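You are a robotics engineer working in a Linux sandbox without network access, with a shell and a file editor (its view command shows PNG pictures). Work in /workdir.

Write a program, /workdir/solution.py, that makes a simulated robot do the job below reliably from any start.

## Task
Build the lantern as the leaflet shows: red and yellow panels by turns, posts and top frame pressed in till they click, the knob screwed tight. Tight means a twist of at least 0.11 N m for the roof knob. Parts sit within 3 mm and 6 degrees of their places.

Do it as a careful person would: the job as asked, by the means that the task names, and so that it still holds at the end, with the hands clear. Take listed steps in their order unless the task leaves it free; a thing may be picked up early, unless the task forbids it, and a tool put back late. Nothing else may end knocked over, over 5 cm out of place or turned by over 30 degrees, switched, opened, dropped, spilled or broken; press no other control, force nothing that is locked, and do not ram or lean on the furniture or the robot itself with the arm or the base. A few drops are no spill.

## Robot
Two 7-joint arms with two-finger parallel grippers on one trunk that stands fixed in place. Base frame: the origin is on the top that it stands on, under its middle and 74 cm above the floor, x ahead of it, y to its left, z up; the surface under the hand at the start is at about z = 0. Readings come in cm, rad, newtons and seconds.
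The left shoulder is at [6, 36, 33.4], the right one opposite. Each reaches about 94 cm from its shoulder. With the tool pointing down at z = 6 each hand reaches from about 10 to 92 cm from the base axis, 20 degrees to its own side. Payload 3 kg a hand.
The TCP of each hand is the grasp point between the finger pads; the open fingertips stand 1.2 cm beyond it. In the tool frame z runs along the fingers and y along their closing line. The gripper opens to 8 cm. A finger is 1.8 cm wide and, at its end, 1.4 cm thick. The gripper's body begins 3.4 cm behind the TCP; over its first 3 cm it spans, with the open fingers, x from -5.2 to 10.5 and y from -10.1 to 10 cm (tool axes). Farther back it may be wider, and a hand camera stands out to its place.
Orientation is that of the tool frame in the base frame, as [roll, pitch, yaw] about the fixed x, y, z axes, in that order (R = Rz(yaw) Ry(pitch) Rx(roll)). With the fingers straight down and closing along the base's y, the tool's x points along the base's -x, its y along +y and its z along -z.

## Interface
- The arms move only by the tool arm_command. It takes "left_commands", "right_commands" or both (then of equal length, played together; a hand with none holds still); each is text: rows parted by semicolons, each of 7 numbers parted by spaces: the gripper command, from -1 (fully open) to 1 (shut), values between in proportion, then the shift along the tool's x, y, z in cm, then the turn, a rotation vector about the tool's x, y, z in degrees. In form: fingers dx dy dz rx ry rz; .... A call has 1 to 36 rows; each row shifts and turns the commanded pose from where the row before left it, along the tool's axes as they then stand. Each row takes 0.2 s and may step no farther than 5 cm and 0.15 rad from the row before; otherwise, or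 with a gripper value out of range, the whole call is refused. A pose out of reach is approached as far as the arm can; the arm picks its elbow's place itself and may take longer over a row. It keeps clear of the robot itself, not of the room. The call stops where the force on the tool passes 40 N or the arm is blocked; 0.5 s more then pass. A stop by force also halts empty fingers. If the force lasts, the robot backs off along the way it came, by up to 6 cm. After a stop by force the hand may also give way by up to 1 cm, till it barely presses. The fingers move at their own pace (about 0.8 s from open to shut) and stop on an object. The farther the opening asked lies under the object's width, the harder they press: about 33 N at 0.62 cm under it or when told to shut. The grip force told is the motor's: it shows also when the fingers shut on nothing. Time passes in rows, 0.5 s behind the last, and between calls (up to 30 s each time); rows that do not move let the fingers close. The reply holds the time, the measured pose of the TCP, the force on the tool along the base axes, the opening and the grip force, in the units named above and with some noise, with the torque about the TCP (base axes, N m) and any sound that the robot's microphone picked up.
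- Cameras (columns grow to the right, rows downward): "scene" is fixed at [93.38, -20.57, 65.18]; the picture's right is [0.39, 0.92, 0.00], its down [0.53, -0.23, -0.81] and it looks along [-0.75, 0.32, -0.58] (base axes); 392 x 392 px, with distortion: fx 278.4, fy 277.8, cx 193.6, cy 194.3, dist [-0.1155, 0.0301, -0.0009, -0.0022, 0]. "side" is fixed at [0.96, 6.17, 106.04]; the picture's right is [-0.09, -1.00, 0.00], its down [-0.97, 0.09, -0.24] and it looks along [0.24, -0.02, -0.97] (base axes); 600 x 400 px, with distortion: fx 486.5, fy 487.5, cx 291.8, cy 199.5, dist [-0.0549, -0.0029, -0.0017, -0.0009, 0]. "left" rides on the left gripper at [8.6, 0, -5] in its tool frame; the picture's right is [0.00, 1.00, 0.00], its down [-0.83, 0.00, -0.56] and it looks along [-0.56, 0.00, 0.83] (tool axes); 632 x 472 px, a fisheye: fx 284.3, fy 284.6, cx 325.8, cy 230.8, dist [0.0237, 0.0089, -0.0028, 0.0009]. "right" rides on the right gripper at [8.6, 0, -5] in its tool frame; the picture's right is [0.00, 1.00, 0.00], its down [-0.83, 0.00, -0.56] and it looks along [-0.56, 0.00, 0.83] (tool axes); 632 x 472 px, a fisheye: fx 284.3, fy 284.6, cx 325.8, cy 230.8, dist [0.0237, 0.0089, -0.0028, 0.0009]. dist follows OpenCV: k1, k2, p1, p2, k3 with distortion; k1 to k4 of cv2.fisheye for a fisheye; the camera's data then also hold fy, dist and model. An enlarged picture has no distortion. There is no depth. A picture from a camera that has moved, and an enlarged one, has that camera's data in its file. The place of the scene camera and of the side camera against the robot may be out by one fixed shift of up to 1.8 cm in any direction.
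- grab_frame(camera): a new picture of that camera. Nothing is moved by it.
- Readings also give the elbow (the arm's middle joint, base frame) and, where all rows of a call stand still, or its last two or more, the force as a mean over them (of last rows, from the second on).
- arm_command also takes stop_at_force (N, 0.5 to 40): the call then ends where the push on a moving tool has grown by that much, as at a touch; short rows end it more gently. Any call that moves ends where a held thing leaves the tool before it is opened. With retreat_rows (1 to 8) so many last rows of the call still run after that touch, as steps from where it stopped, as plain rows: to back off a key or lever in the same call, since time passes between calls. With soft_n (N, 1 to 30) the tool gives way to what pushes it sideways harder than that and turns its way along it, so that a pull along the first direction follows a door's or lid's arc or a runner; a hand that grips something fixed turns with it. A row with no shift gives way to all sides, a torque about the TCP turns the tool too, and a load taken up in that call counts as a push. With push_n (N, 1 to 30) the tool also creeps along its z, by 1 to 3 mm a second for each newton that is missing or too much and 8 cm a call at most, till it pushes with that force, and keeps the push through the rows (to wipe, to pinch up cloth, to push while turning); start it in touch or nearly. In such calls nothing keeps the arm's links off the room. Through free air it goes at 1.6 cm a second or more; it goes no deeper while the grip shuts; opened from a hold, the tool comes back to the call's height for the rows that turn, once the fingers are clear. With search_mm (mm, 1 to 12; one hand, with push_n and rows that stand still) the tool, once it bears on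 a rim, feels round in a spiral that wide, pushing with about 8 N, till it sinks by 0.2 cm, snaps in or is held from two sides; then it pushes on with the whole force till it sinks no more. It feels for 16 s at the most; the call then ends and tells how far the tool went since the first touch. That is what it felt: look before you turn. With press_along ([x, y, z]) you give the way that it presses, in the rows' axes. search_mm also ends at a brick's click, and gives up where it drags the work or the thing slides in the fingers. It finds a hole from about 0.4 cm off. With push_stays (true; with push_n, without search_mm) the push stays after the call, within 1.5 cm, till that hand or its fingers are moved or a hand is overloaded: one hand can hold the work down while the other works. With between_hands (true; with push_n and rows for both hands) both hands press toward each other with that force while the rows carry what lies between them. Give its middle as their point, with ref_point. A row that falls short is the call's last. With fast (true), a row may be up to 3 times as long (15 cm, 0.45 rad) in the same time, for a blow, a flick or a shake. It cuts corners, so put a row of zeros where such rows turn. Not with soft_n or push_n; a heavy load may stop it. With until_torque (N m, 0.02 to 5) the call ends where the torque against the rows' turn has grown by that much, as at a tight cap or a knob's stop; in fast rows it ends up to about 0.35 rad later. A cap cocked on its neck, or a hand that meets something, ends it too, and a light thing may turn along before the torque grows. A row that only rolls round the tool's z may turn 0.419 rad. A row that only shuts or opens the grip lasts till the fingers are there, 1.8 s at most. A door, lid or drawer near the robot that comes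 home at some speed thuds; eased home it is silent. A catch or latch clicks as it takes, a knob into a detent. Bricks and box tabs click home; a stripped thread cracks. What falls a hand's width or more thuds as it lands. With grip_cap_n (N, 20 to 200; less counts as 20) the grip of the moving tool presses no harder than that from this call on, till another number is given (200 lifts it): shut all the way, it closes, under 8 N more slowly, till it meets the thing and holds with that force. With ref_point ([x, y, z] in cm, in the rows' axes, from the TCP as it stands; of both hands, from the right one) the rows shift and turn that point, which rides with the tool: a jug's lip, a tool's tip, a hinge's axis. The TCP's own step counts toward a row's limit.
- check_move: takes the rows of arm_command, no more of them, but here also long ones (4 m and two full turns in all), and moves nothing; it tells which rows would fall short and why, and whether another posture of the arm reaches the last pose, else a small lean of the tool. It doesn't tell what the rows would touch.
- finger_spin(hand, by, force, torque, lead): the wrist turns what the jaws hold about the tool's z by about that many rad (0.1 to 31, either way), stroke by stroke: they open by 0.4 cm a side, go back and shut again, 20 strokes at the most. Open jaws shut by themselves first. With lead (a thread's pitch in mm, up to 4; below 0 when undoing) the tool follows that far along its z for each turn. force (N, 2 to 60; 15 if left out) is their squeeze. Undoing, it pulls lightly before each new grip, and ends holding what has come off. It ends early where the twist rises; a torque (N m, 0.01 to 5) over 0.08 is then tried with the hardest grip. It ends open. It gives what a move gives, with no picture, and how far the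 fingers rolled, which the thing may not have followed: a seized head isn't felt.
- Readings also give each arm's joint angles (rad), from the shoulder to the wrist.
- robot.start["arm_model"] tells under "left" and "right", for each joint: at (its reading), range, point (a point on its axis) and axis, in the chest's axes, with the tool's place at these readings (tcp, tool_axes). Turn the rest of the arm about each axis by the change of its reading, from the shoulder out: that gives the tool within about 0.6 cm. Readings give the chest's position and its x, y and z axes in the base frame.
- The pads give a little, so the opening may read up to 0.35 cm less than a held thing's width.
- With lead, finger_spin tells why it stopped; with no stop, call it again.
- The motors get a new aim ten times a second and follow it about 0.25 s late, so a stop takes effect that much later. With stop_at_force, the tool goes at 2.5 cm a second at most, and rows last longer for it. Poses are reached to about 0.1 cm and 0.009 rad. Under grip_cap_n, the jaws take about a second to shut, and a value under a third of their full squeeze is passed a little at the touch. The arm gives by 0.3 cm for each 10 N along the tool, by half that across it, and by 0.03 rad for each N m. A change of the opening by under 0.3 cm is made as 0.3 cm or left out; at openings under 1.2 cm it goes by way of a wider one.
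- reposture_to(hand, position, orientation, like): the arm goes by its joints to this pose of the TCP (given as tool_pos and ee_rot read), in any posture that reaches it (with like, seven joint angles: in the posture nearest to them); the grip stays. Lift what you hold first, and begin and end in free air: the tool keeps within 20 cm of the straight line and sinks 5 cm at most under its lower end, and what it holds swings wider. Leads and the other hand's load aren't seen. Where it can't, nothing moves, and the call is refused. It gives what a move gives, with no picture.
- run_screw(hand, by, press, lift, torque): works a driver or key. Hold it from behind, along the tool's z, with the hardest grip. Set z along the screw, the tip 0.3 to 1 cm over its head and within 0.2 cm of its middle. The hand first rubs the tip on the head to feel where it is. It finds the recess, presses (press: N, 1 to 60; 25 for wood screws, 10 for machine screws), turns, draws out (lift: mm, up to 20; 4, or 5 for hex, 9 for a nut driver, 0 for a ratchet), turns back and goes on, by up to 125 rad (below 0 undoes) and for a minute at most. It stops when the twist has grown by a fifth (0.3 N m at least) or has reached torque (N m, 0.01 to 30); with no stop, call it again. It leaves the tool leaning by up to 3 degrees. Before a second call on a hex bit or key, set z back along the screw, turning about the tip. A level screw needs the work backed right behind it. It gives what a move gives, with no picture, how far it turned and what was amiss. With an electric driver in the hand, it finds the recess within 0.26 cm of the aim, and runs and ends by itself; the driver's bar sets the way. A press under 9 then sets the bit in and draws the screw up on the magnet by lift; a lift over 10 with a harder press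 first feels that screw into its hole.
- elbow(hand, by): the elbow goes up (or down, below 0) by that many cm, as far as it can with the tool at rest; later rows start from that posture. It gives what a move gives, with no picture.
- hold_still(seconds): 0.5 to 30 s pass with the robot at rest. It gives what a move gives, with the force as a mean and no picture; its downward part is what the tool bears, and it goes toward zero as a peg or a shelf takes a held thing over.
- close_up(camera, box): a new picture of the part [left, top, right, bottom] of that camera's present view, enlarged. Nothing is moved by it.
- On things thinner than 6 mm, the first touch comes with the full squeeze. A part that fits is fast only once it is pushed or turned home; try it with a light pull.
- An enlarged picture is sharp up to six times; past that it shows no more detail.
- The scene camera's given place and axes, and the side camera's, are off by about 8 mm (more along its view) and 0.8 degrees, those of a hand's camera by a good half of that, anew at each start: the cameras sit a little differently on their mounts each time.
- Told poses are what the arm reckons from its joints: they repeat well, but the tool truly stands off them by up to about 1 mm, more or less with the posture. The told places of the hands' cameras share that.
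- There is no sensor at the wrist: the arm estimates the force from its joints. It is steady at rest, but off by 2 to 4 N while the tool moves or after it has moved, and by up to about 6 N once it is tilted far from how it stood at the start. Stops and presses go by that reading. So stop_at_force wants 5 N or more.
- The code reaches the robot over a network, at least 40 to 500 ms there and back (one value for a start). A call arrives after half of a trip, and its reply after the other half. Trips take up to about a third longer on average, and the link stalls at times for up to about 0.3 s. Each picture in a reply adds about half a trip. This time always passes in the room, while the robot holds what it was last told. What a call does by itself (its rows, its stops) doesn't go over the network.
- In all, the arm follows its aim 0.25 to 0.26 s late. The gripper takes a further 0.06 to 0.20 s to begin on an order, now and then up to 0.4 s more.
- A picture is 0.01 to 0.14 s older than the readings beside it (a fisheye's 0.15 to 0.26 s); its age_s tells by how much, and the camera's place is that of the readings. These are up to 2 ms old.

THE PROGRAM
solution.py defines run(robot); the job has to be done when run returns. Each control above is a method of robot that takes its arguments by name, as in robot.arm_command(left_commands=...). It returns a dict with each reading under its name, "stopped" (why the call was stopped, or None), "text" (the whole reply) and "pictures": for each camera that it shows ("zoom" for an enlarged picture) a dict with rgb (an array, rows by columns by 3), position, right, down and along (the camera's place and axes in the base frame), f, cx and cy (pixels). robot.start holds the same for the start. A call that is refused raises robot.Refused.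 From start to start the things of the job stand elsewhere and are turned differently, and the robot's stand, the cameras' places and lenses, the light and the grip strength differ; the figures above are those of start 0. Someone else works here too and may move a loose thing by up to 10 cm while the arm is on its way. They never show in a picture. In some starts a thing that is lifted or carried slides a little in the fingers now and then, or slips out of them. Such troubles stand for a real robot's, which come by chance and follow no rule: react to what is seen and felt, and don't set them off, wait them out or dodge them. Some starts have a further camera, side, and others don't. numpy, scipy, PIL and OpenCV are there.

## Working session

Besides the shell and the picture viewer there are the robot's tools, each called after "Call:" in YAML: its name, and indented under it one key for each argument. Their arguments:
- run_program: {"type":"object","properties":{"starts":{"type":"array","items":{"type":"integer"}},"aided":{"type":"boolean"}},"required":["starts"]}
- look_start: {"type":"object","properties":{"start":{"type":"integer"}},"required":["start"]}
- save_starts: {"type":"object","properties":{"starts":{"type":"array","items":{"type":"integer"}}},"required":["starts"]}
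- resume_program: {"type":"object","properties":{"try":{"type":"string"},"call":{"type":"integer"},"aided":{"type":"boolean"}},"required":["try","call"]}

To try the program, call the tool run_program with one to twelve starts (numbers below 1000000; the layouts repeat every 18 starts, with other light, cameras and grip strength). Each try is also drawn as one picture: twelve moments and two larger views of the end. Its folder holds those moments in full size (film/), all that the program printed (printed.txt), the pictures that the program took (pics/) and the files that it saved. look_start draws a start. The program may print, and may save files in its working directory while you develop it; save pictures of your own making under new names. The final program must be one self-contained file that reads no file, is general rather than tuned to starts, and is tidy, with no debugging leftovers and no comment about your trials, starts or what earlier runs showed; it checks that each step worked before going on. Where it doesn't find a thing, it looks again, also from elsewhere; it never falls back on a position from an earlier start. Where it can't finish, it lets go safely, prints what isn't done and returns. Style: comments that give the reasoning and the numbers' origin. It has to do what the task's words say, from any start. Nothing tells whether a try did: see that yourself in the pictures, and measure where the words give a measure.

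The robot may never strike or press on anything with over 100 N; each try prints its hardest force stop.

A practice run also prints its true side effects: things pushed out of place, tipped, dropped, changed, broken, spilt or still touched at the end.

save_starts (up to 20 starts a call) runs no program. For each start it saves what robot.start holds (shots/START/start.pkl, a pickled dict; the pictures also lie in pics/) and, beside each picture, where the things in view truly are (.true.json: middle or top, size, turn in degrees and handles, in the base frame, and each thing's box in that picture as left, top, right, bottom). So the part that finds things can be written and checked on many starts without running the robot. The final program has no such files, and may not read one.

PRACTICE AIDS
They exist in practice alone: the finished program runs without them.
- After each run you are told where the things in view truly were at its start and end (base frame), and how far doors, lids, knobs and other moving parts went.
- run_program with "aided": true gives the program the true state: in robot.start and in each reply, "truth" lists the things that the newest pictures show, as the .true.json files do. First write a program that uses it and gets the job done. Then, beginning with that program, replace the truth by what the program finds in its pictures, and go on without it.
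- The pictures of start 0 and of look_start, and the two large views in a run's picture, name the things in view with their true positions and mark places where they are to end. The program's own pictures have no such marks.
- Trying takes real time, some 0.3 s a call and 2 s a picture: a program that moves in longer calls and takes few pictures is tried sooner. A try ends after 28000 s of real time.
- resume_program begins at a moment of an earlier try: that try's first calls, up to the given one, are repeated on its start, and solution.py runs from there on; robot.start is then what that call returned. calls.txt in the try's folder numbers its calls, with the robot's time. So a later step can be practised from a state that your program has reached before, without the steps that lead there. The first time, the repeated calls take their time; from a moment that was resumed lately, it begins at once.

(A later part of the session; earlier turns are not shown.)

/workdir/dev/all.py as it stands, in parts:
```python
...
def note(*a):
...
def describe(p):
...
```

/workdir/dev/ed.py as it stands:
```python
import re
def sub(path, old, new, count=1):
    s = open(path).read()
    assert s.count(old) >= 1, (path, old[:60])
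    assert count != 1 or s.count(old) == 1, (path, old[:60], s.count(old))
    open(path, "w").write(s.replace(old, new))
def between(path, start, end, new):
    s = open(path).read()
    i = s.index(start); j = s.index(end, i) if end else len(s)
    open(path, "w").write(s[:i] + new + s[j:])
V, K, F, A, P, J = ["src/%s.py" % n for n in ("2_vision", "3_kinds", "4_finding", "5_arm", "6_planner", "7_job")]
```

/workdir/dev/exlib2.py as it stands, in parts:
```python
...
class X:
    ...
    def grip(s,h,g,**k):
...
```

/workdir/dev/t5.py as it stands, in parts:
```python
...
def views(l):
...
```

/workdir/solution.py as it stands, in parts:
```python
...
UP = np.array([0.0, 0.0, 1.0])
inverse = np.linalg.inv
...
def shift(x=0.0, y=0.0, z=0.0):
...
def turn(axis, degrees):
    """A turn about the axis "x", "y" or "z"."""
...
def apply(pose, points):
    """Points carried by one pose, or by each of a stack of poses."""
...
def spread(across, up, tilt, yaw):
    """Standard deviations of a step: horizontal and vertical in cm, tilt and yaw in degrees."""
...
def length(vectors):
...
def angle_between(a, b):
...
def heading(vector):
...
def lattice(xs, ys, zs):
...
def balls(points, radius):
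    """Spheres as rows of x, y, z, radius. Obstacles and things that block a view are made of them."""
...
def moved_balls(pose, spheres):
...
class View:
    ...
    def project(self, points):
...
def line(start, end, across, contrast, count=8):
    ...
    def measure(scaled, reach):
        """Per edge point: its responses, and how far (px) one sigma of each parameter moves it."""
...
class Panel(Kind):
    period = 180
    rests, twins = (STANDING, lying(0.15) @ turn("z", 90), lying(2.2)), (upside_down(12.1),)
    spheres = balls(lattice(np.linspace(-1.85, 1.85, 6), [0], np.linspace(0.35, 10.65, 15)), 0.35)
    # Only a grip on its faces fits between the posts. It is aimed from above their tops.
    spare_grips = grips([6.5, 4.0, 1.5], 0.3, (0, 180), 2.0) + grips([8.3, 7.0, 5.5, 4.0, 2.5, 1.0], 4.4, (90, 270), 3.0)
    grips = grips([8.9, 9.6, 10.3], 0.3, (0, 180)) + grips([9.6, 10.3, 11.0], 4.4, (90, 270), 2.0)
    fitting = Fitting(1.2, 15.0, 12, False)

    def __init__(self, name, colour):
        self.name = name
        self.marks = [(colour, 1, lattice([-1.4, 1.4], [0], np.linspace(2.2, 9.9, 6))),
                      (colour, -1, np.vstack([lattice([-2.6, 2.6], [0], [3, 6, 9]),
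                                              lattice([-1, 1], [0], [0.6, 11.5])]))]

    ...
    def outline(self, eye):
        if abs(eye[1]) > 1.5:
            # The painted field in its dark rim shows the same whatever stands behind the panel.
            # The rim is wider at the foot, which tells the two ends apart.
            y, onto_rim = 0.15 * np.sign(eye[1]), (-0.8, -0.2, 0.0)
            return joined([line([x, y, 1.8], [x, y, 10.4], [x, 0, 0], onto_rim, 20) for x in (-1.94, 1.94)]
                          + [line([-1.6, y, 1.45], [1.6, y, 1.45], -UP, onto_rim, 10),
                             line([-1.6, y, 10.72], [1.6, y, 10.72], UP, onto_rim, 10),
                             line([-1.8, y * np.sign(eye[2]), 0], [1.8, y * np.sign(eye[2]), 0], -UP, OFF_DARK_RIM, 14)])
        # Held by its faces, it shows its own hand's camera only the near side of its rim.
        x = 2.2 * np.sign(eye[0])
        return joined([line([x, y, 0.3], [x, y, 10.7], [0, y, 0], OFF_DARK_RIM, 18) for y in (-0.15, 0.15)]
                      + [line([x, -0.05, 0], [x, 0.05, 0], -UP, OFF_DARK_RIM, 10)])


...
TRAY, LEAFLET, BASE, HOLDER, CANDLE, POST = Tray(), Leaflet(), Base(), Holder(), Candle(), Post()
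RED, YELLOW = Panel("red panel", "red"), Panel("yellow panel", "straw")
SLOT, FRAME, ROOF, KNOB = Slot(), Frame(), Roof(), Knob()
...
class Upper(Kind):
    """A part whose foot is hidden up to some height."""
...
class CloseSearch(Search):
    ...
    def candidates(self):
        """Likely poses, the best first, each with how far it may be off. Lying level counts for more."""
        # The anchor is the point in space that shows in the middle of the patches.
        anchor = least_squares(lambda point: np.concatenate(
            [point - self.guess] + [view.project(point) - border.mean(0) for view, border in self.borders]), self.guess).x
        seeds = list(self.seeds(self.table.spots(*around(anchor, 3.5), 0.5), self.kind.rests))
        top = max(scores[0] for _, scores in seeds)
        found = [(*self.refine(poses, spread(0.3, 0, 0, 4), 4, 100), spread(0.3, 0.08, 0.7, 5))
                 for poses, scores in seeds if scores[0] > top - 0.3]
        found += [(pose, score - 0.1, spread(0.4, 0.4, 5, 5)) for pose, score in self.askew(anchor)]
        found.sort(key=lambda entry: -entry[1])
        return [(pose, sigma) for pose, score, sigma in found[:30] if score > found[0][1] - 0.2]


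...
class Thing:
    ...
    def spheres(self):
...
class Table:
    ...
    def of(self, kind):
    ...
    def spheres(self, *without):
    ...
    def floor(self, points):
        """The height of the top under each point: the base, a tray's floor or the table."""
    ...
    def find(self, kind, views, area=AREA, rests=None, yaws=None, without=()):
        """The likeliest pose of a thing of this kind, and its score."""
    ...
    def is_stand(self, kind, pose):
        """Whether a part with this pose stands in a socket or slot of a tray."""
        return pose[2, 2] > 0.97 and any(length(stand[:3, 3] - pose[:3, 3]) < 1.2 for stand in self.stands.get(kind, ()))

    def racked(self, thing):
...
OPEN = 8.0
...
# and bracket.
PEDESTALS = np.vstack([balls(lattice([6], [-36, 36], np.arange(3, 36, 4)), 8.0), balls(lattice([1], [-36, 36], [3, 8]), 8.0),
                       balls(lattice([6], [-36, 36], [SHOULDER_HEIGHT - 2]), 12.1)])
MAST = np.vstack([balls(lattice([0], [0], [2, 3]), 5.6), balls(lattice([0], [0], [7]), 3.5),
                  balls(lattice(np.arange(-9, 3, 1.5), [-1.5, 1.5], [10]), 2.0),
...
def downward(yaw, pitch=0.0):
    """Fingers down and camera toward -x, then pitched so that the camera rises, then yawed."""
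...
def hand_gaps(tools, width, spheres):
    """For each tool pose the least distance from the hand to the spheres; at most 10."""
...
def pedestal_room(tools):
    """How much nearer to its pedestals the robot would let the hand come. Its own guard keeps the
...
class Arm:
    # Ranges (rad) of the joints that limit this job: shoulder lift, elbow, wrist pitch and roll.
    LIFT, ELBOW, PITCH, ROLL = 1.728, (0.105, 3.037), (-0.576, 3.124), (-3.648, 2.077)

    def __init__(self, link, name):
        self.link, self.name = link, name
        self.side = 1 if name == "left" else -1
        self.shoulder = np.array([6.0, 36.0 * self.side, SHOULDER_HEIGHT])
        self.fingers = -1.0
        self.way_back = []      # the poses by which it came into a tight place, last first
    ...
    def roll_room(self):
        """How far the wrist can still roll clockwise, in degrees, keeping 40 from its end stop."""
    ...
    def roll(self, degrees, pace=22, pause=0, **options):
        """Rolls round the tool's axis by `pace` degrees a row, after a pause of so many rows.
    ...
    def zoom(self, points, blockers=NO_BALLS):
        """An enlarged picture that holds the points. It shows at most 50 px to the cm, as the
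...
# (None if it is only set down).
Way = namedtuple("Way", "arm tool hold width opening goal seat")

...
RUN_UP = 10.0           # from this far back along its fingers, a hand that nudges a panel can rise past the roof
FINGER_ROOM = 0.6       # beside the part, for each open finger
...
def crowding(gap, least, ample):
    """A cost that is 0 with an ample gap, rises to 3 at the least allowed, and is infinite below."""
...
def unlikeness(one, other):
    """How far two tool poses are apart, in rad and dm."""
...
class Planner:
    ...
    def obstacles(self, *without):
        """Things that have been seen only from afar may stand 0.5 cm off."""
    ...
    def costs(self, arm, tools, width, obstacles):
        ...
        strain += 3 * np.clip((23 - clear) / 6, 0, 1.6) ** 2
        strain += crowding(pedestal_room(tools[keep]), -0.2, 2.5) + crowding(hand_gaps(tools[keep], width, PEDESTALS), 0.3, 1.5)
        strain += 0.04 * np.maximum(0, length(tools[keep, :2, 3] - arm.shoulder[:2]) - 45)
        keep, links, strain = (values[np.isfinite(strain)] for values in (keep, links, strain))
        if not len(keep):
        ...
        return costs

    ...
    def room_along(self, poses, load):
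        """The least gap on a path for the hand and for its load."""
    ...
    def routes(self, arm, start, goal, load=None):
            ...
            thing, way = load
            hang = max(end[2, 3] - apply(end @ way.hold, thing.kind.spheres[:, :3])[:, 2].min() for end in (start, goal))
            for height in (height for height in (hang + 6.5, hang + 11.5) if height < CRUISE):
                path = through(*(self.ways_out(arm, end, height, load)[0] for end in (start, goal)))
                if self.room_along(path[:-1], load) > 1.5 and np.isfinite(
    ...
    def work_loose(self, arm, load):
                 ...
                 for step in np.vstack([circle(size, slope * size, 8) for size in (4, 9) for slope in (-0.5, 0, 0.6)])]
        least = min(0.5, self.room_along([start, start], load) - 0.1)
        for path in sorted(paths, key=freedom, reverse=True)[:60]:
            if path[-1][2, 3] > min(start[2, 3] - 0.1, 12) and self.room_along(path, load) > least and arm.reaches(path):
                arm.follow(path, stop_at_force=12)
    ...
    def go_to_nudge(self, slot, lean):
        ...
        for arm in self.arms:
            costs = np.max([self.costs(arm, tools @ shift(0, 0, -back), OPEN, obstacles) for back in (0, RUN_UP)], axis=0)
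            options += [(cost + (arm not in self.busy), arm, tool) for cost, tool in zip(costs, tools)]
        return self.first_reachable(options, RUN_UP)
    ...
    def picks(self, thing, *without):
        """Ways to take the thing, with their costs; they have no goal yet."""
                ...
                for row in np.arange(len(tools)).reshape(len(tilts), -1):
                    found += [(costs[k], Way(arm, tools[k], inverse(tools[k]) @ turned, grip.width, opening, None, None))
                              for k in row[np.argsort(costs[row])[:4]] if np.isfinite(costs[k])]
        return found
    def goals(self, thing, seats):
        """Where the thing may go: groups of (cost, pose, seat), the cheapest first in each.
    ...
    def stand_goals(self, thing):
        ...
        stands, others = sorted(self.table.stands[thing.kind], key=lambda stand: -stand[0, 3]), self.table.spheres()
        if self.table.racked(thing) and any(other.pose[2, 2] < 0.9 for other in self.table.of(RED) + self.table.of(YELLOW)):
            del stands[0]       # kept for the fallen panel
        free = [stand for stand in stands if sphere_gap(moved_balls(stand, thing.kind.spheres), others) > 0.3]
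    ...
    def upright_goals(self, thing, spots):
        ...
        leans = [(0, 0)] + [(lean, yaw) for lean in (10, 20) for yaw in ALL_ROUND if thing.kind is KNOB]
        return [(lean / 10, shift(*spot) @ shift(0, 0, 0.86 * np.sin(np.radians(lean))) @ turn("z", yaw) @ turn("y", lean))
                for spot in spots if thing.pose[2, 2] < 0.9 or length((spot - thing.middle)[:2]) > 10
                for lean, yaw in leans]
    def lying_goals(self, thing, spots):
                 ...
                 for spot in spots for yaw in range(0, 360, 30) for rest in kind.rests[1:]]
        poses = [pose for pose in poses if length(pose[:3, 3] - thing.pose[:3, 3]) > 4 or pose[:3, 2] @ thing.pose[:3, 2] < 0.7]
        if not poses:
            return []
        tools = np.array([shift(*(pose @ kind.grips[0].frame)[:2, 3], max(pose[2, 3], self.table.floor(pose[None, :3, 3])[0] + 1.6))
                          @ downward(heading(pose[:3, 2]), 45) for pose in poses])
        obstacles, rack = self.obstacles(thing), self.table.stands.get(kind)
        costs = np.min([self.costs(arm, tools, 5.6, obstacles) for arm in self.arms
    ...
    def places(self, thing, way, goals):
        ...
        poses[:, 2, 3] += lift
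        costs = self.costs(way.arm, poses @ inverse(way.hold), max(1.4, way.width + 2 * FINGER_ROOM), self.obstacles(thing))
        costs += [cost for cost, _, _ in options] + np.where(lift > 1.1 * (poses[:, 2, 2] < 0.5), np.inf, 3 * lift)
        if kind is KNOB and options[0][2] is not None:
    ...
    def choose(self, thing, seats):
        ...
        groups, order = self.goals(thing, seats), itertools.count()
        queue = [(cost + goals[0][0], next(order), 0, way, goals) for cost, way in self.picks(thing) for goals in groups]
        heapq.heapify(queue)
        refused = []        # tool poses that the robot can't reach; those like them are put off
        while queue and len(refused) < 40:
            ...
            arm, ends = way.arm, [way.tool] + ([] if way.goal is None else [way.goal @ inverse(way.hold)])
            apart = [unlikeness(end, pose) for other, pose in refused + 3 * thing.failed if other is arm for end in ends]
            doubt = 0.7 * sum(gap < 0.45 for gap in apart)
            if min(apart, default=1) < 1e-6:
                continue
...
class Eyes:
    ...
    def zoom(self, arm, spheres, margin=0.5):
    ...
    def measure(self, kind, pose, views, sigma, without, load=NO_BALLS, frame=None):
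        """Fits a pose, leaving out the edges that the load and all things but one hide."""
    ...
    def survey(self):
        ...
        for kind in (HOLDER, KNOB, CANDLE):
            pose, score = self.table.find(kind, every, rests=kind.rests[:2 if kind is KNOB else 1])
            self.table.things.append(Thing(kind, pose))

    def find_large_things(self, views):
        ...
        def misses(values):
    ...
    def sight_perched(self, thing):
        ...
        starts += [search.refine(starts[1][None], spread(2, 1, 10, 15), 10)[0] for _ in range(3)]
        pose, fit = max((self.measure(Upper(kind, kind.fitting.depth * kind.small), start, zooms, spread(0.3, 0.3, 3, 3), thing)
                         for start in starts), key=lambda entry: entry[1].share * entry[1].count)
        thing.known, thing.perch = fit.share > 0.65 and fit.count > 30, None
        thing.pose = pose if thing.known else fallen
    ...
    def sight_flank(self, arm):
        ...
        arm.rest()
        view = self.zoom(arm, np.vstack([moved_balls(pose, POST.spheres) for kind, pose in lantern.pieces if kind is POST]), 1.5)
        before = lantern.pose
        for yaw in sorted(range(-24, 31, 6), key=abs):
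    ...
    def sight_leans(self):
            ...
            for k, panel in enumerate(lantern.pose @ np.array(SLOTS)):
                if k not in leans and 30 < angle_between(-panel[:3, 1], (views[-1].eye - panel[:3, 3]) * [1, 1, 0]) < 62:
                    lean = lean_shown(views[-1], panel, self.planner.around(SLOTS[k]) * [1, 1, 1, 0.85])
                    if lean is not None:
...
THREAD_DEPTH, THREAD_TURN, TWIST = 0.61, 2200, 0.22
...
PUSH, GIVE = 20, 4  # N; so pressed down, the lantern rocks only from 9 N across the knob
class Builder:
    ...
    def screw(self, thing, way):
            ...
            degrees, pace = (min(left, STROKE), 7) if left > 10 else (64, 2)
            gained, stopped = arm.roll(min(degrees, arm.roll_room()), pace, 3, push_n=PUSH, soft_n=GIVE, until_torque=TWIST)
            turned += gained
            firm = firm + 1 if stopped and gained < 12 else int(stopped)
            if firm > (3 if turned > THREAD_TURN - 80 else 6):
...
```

```bash
cd /workdir; cat > /tmp/e.py <<'EOF'
exec(open("dev/ed.py").read())
sub(K,'''    spare_grips = grips([6.5, 4.0, 1.5], 0.3, (0, 180), 2.0) + grips([8.3, 7.0, 5.5, 4.0, 2.5, 1.0], 4.4, (90, 270), 3.0)
    grips = grips([8.9''','''    spare_grips = (grips([6.5, 4.0, 1.5], 0.3, (0, 180), 2.0)
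                   + grips([8.3, 7.0, 5.5, 4.0, 2.5, 1.0], 4.4, (90, 270), 3.0))
    grips = grips([8.9''')
sub(K,'''            y, onto_rim = 0.15 * np.sign(eye[1]), (-0.8, -0.2, 0.0)
''','''            y, onto_rim = 0.15 * np.sign(eye[1]), (-0.8, -0.2, 0.0)
            foot = y * np.sign(eye[2])
''')
sub(K,'line([-1.8, y * np.sign(eye[2]), 0], [1.8, y * np.sign(eye[2]), 0], -UP','line([-1.8, foot, 0], [1.8, foot, 0], -UP')
sub(F,'''        # The anchor is the point in space that shows in the middle of the patches.
        anchor = least_squares(lambda point: np.concatenate(
            [point - self.guess] + [view.project(point) - border.mean(0) for view, border in self.borders]), self.guess).x
''','''        def misses(point):
            return np.concatenate([point - self.guess]
                                  + [view.project(point) - border.mean(0) for view, border in self.borders])

        anchor = least_squares(misses, self.guess).x        # the point that shows in the middle of the patches
''')
sub(F,'''        return pose[2, 2] > 0.97 and any(length(stand[:3, 3] - pose[:3, 3]) < 1.2 for stand in self.stands.get(kind, ()))
''','''        stands = self.stands.get(kind, ())
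        return pose[2, 2] > 0.97 and any(length(stand[:3, 3] - pose[:3, 3]) < 1.2 for stand in stands)
''')
sub(A,'''np.arange(3, 36, 4)), 8.0), balls(lattice([1], [-36, 36], [3, 8]), 8.0),
''','''np.arange(3, 36, 4)), 8.0),
                       balls(lattice([1], [-36, 36], [3, 8]), 8.0),
''')
sub(A,'''    # Ranges (rad) of the joints that limit this job: shoulder lift, elbow, wrist pitch and roll.
    LIFT, ELBOW, PITCH, ROLL = 1.728, (0.105, 3.037)''','''    # Ranges (rad) of the joints that limit this job: elbow, wrist pitch and wrist roll.
    ELBOW, PITCH, ROLL = (0.105, 3.037)''')
sub(P,'''        strain += crowding(pedestal_room(tools[keep]), -0.2, 2.5) + crowding(hand_gaps(tools[keep], width, PEDESTALS), 0.3, 1.5)
''','''        strain += crowding(pedestal_room(tools[keep]), -0.2, 2.5)
        strain += crowding(hand_gaps(tools[keep], width, PEDESTALS), 0.3, 1.5)
''')
sub(P,'''            hang = max(end[2, 3] - apply(end @ way.hold, thing.kind.spheres[:, :3])[:, 2].min() for end in (start, goal))
''','''            hang = max(end[2, 3] - apply(end @ way.hold, thing.kind.spheres[:, :3])[:, 2].min()
                       for end in (start, goal))
''')
sub(P,'''        least = min(0.5, self.room_along([start, start], load) - 0.1)
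''','''        least, low = min(0.5, self.room_along([start, start], load) - 0.1), min(start[2, 3] - 0.1, 12)
''')
sub(P,'if path[-1][2, 3] > min(start[2, 3] - 0.1, 12) and self','if path[-1][2, 3] > low and self')
sub(P,'''            costs = np.max([self.costs(arm, tools @ shift(0, 0, -back), OPEN, obstacles) for back in (0, RUN_UP)], axis=0)
''','''            costs = np.maximum(*(self.costs(arm, tools @ shift(0, 0, -back), OPEN, obstacles) for back in (0, RUN_UP)))
''')
sub(P,'''                    found += [(costs[k], Way(arm, tools[k], inverse(tools[k]) @ turned, grip.width, opening, None, None))
''','''                    found += [(costs[k], Way(arm, tools[k], inverse(tools[k]) @ turned, grip.width, opening))
''')
sub(P,'Way = namedtuple("Way", "arm tool hold width opening goal seat")','Way = namedtuple("Way", "arm tool hold width opening goal seat", defaults=(None, None))')
sub(P,'''        if self.table.racked(thing) and any(other.pose[2, 2] < 0.9 for other in self.table.of(RED) + self.table.of(YELLOW)):
''','''        panels = self.table.of(RED) + self.table.of(YELLOW)
        if self.table.racked(thing) and any(panel.pose[2, 2] < 0.9 for panel in panels):
''')
sub(P,'''        return [(lean / 10, shift(*spot) @ shift(0, 0, 0.86 * np.sin(np.radians(lean))) @ turn("z", yaw) @ turn("y", lean))
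''','''        return [(lean / 10, shift(*spot + 0.86 * np.sin(np.radians(lean)) * UP) @ turn("z", yaw) @ turn("y", lean))
''')
sub(P,'''        poses = [pose for pose in poses if length(pose[:3, 3] - thing.pose[:3, 3]) > 4 or pose[:3, 2] @ thing.pose[:3, 2] < 0.7]
''','''        poses = [pose for pose in poses
                 if length(pose[:3, 3] - thing.pose[:3, 3]) > 4 or pose[:3, 2] @ thing.pose[:3, 2] < 0.7]
''')
sub(P,'''        tools = np.array([shift(*(pose @ kind.grips[0].frame)[:2, 3], max(pose[2, 3], self.table.floor(pose[None, :3, 3])[0] + 1.6))
                          @ downward(heading(pose[:3, 2]), 45) for pose in poses])
''','''        floors = self.table.floor(np.array(poses)[:, :3, 3])
        tools = np.array([shift(*(pose @ kind.grips[0].frame)[:2, 3], max(pose[2, 3], floor + 1.6))
                          @ downward(heading(pose[:3, 2]), 45) for pose, floor in zip(poses, floors)])
''')
sub(P,'''        costs = self.costs(way.arm, poses @ inverse(way.hold), max(1.4, way.width + 2 * FINGER_ROOM), self.obstacles(thing))
''','''        opening = max(1.4, way.width + 2 * FINGER_ROOM)
        costs = self.costs(way.arm, poses @ inverse(way.hold), opening, self.obstacles(thing))
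''')
sub(P,'''        queue = [(cost + goals[0][0], next(order), 0, way, goals) for cost, way in self.picks(thing) for goals in groups]
''','''        queue = [(cost + goals[0][0], next(order), 0, way, goals)
                 for cost, way in self.picks(thing) for goals in groups]
''')
sub(P,'''            apart = [unlikeness(end, pose) for other, pose in refused + 3 * thing.failed if other is arm for end in ends]
''','''            apart = [unlikeness(end, pose)
                     for other, pose in refused + 3 * thing.failed if other is arm for end in ends]
''')
sub(J,'''        pose, fit = max((self.measure(Upper(kind, kind.fitting.depth * kind.small), start, zooms, spread(0.3, 0.3, 3, 3), thing)
                         for start in starts), key=lambda entry: entry[1].share * entry[1].count)
''','''        shown = Upper(kind, kind.fitting.depth * kind.small)
        pose, fit = max((self.measure(shown, start, zooms, spread(0.3, 0.3, 3, 3), thing) for start in starts),
                        key=lambda entry: entry[1].share * entry[1].count)
''')
sub(J,'''        view = self.zoom(arm, np.vstack([moved_balls(pose, POST.spheres) for kind, pose in lantern.pieces if kind is POST]), 1.5)
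''','''        posts = [moved_balls(pose, POST.spheres) for kind, pose in lantern.pieces if kind is POST]
        view = self.zoom(arm, np.vstack(posts), 1.5)
''')
sub(J,'''                if k not in leans and 30 < angle_between(-panel[:3, 1], (views[-1].eye - panel[:3, 3]) * [1, 1, 0]) < 62:
''','''                slant = angle_between(-panel[:3, 1], (views[-1].eye - panel[:3, 3]) * [1, 1, 0])
                if k not in leans and 30 < slant < 62:
''')
sub(J,'''            gained, stopped = arm.roll(min(degrees, arm.roll_room()), pace, 3, push_n=PUSH, soft_n=GIVE, until_torque=TWIST)
''','''            gained, stopped = arm.roll(min(degrees, arm.roll_room()), pace, 3,
                                       push_n=PUSH, soft_n=GIVE, until_torque=TWIST)
''')
sub(J,'''            pose, score = self.table.find(kind, every, rests=kind.rests[:2 if kind is KNOB else 1])
            note("found", kind.name, describe(pose), score)  #DEV
''','''            # Each is sought anew from close by before it is taken.
            pose, _ = self.table.find(kind, every, rests=kind.rests[:2 if kind is KNOB else 1])
            note("found", kind.name, describe(pose), _)  #DEV
''')
EOF
python3 /tmp/e.py; python3 dev/build.py final;  awk 'length>120{print FNR": "$0}' solution.py; python3 dev/unused.py; python3 -c "import solution"; cp solution.py /tmp/final_try.py; python3 dev/build.py; python3 -c "import solution"; cp -r src src_bak13
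```

```text
2671 lines
never loaded: ['_']
outline 460 {'eye'}
facing 464 {'poses', 'eyes'}
outline 590 {'eye'}
2773 lines
```

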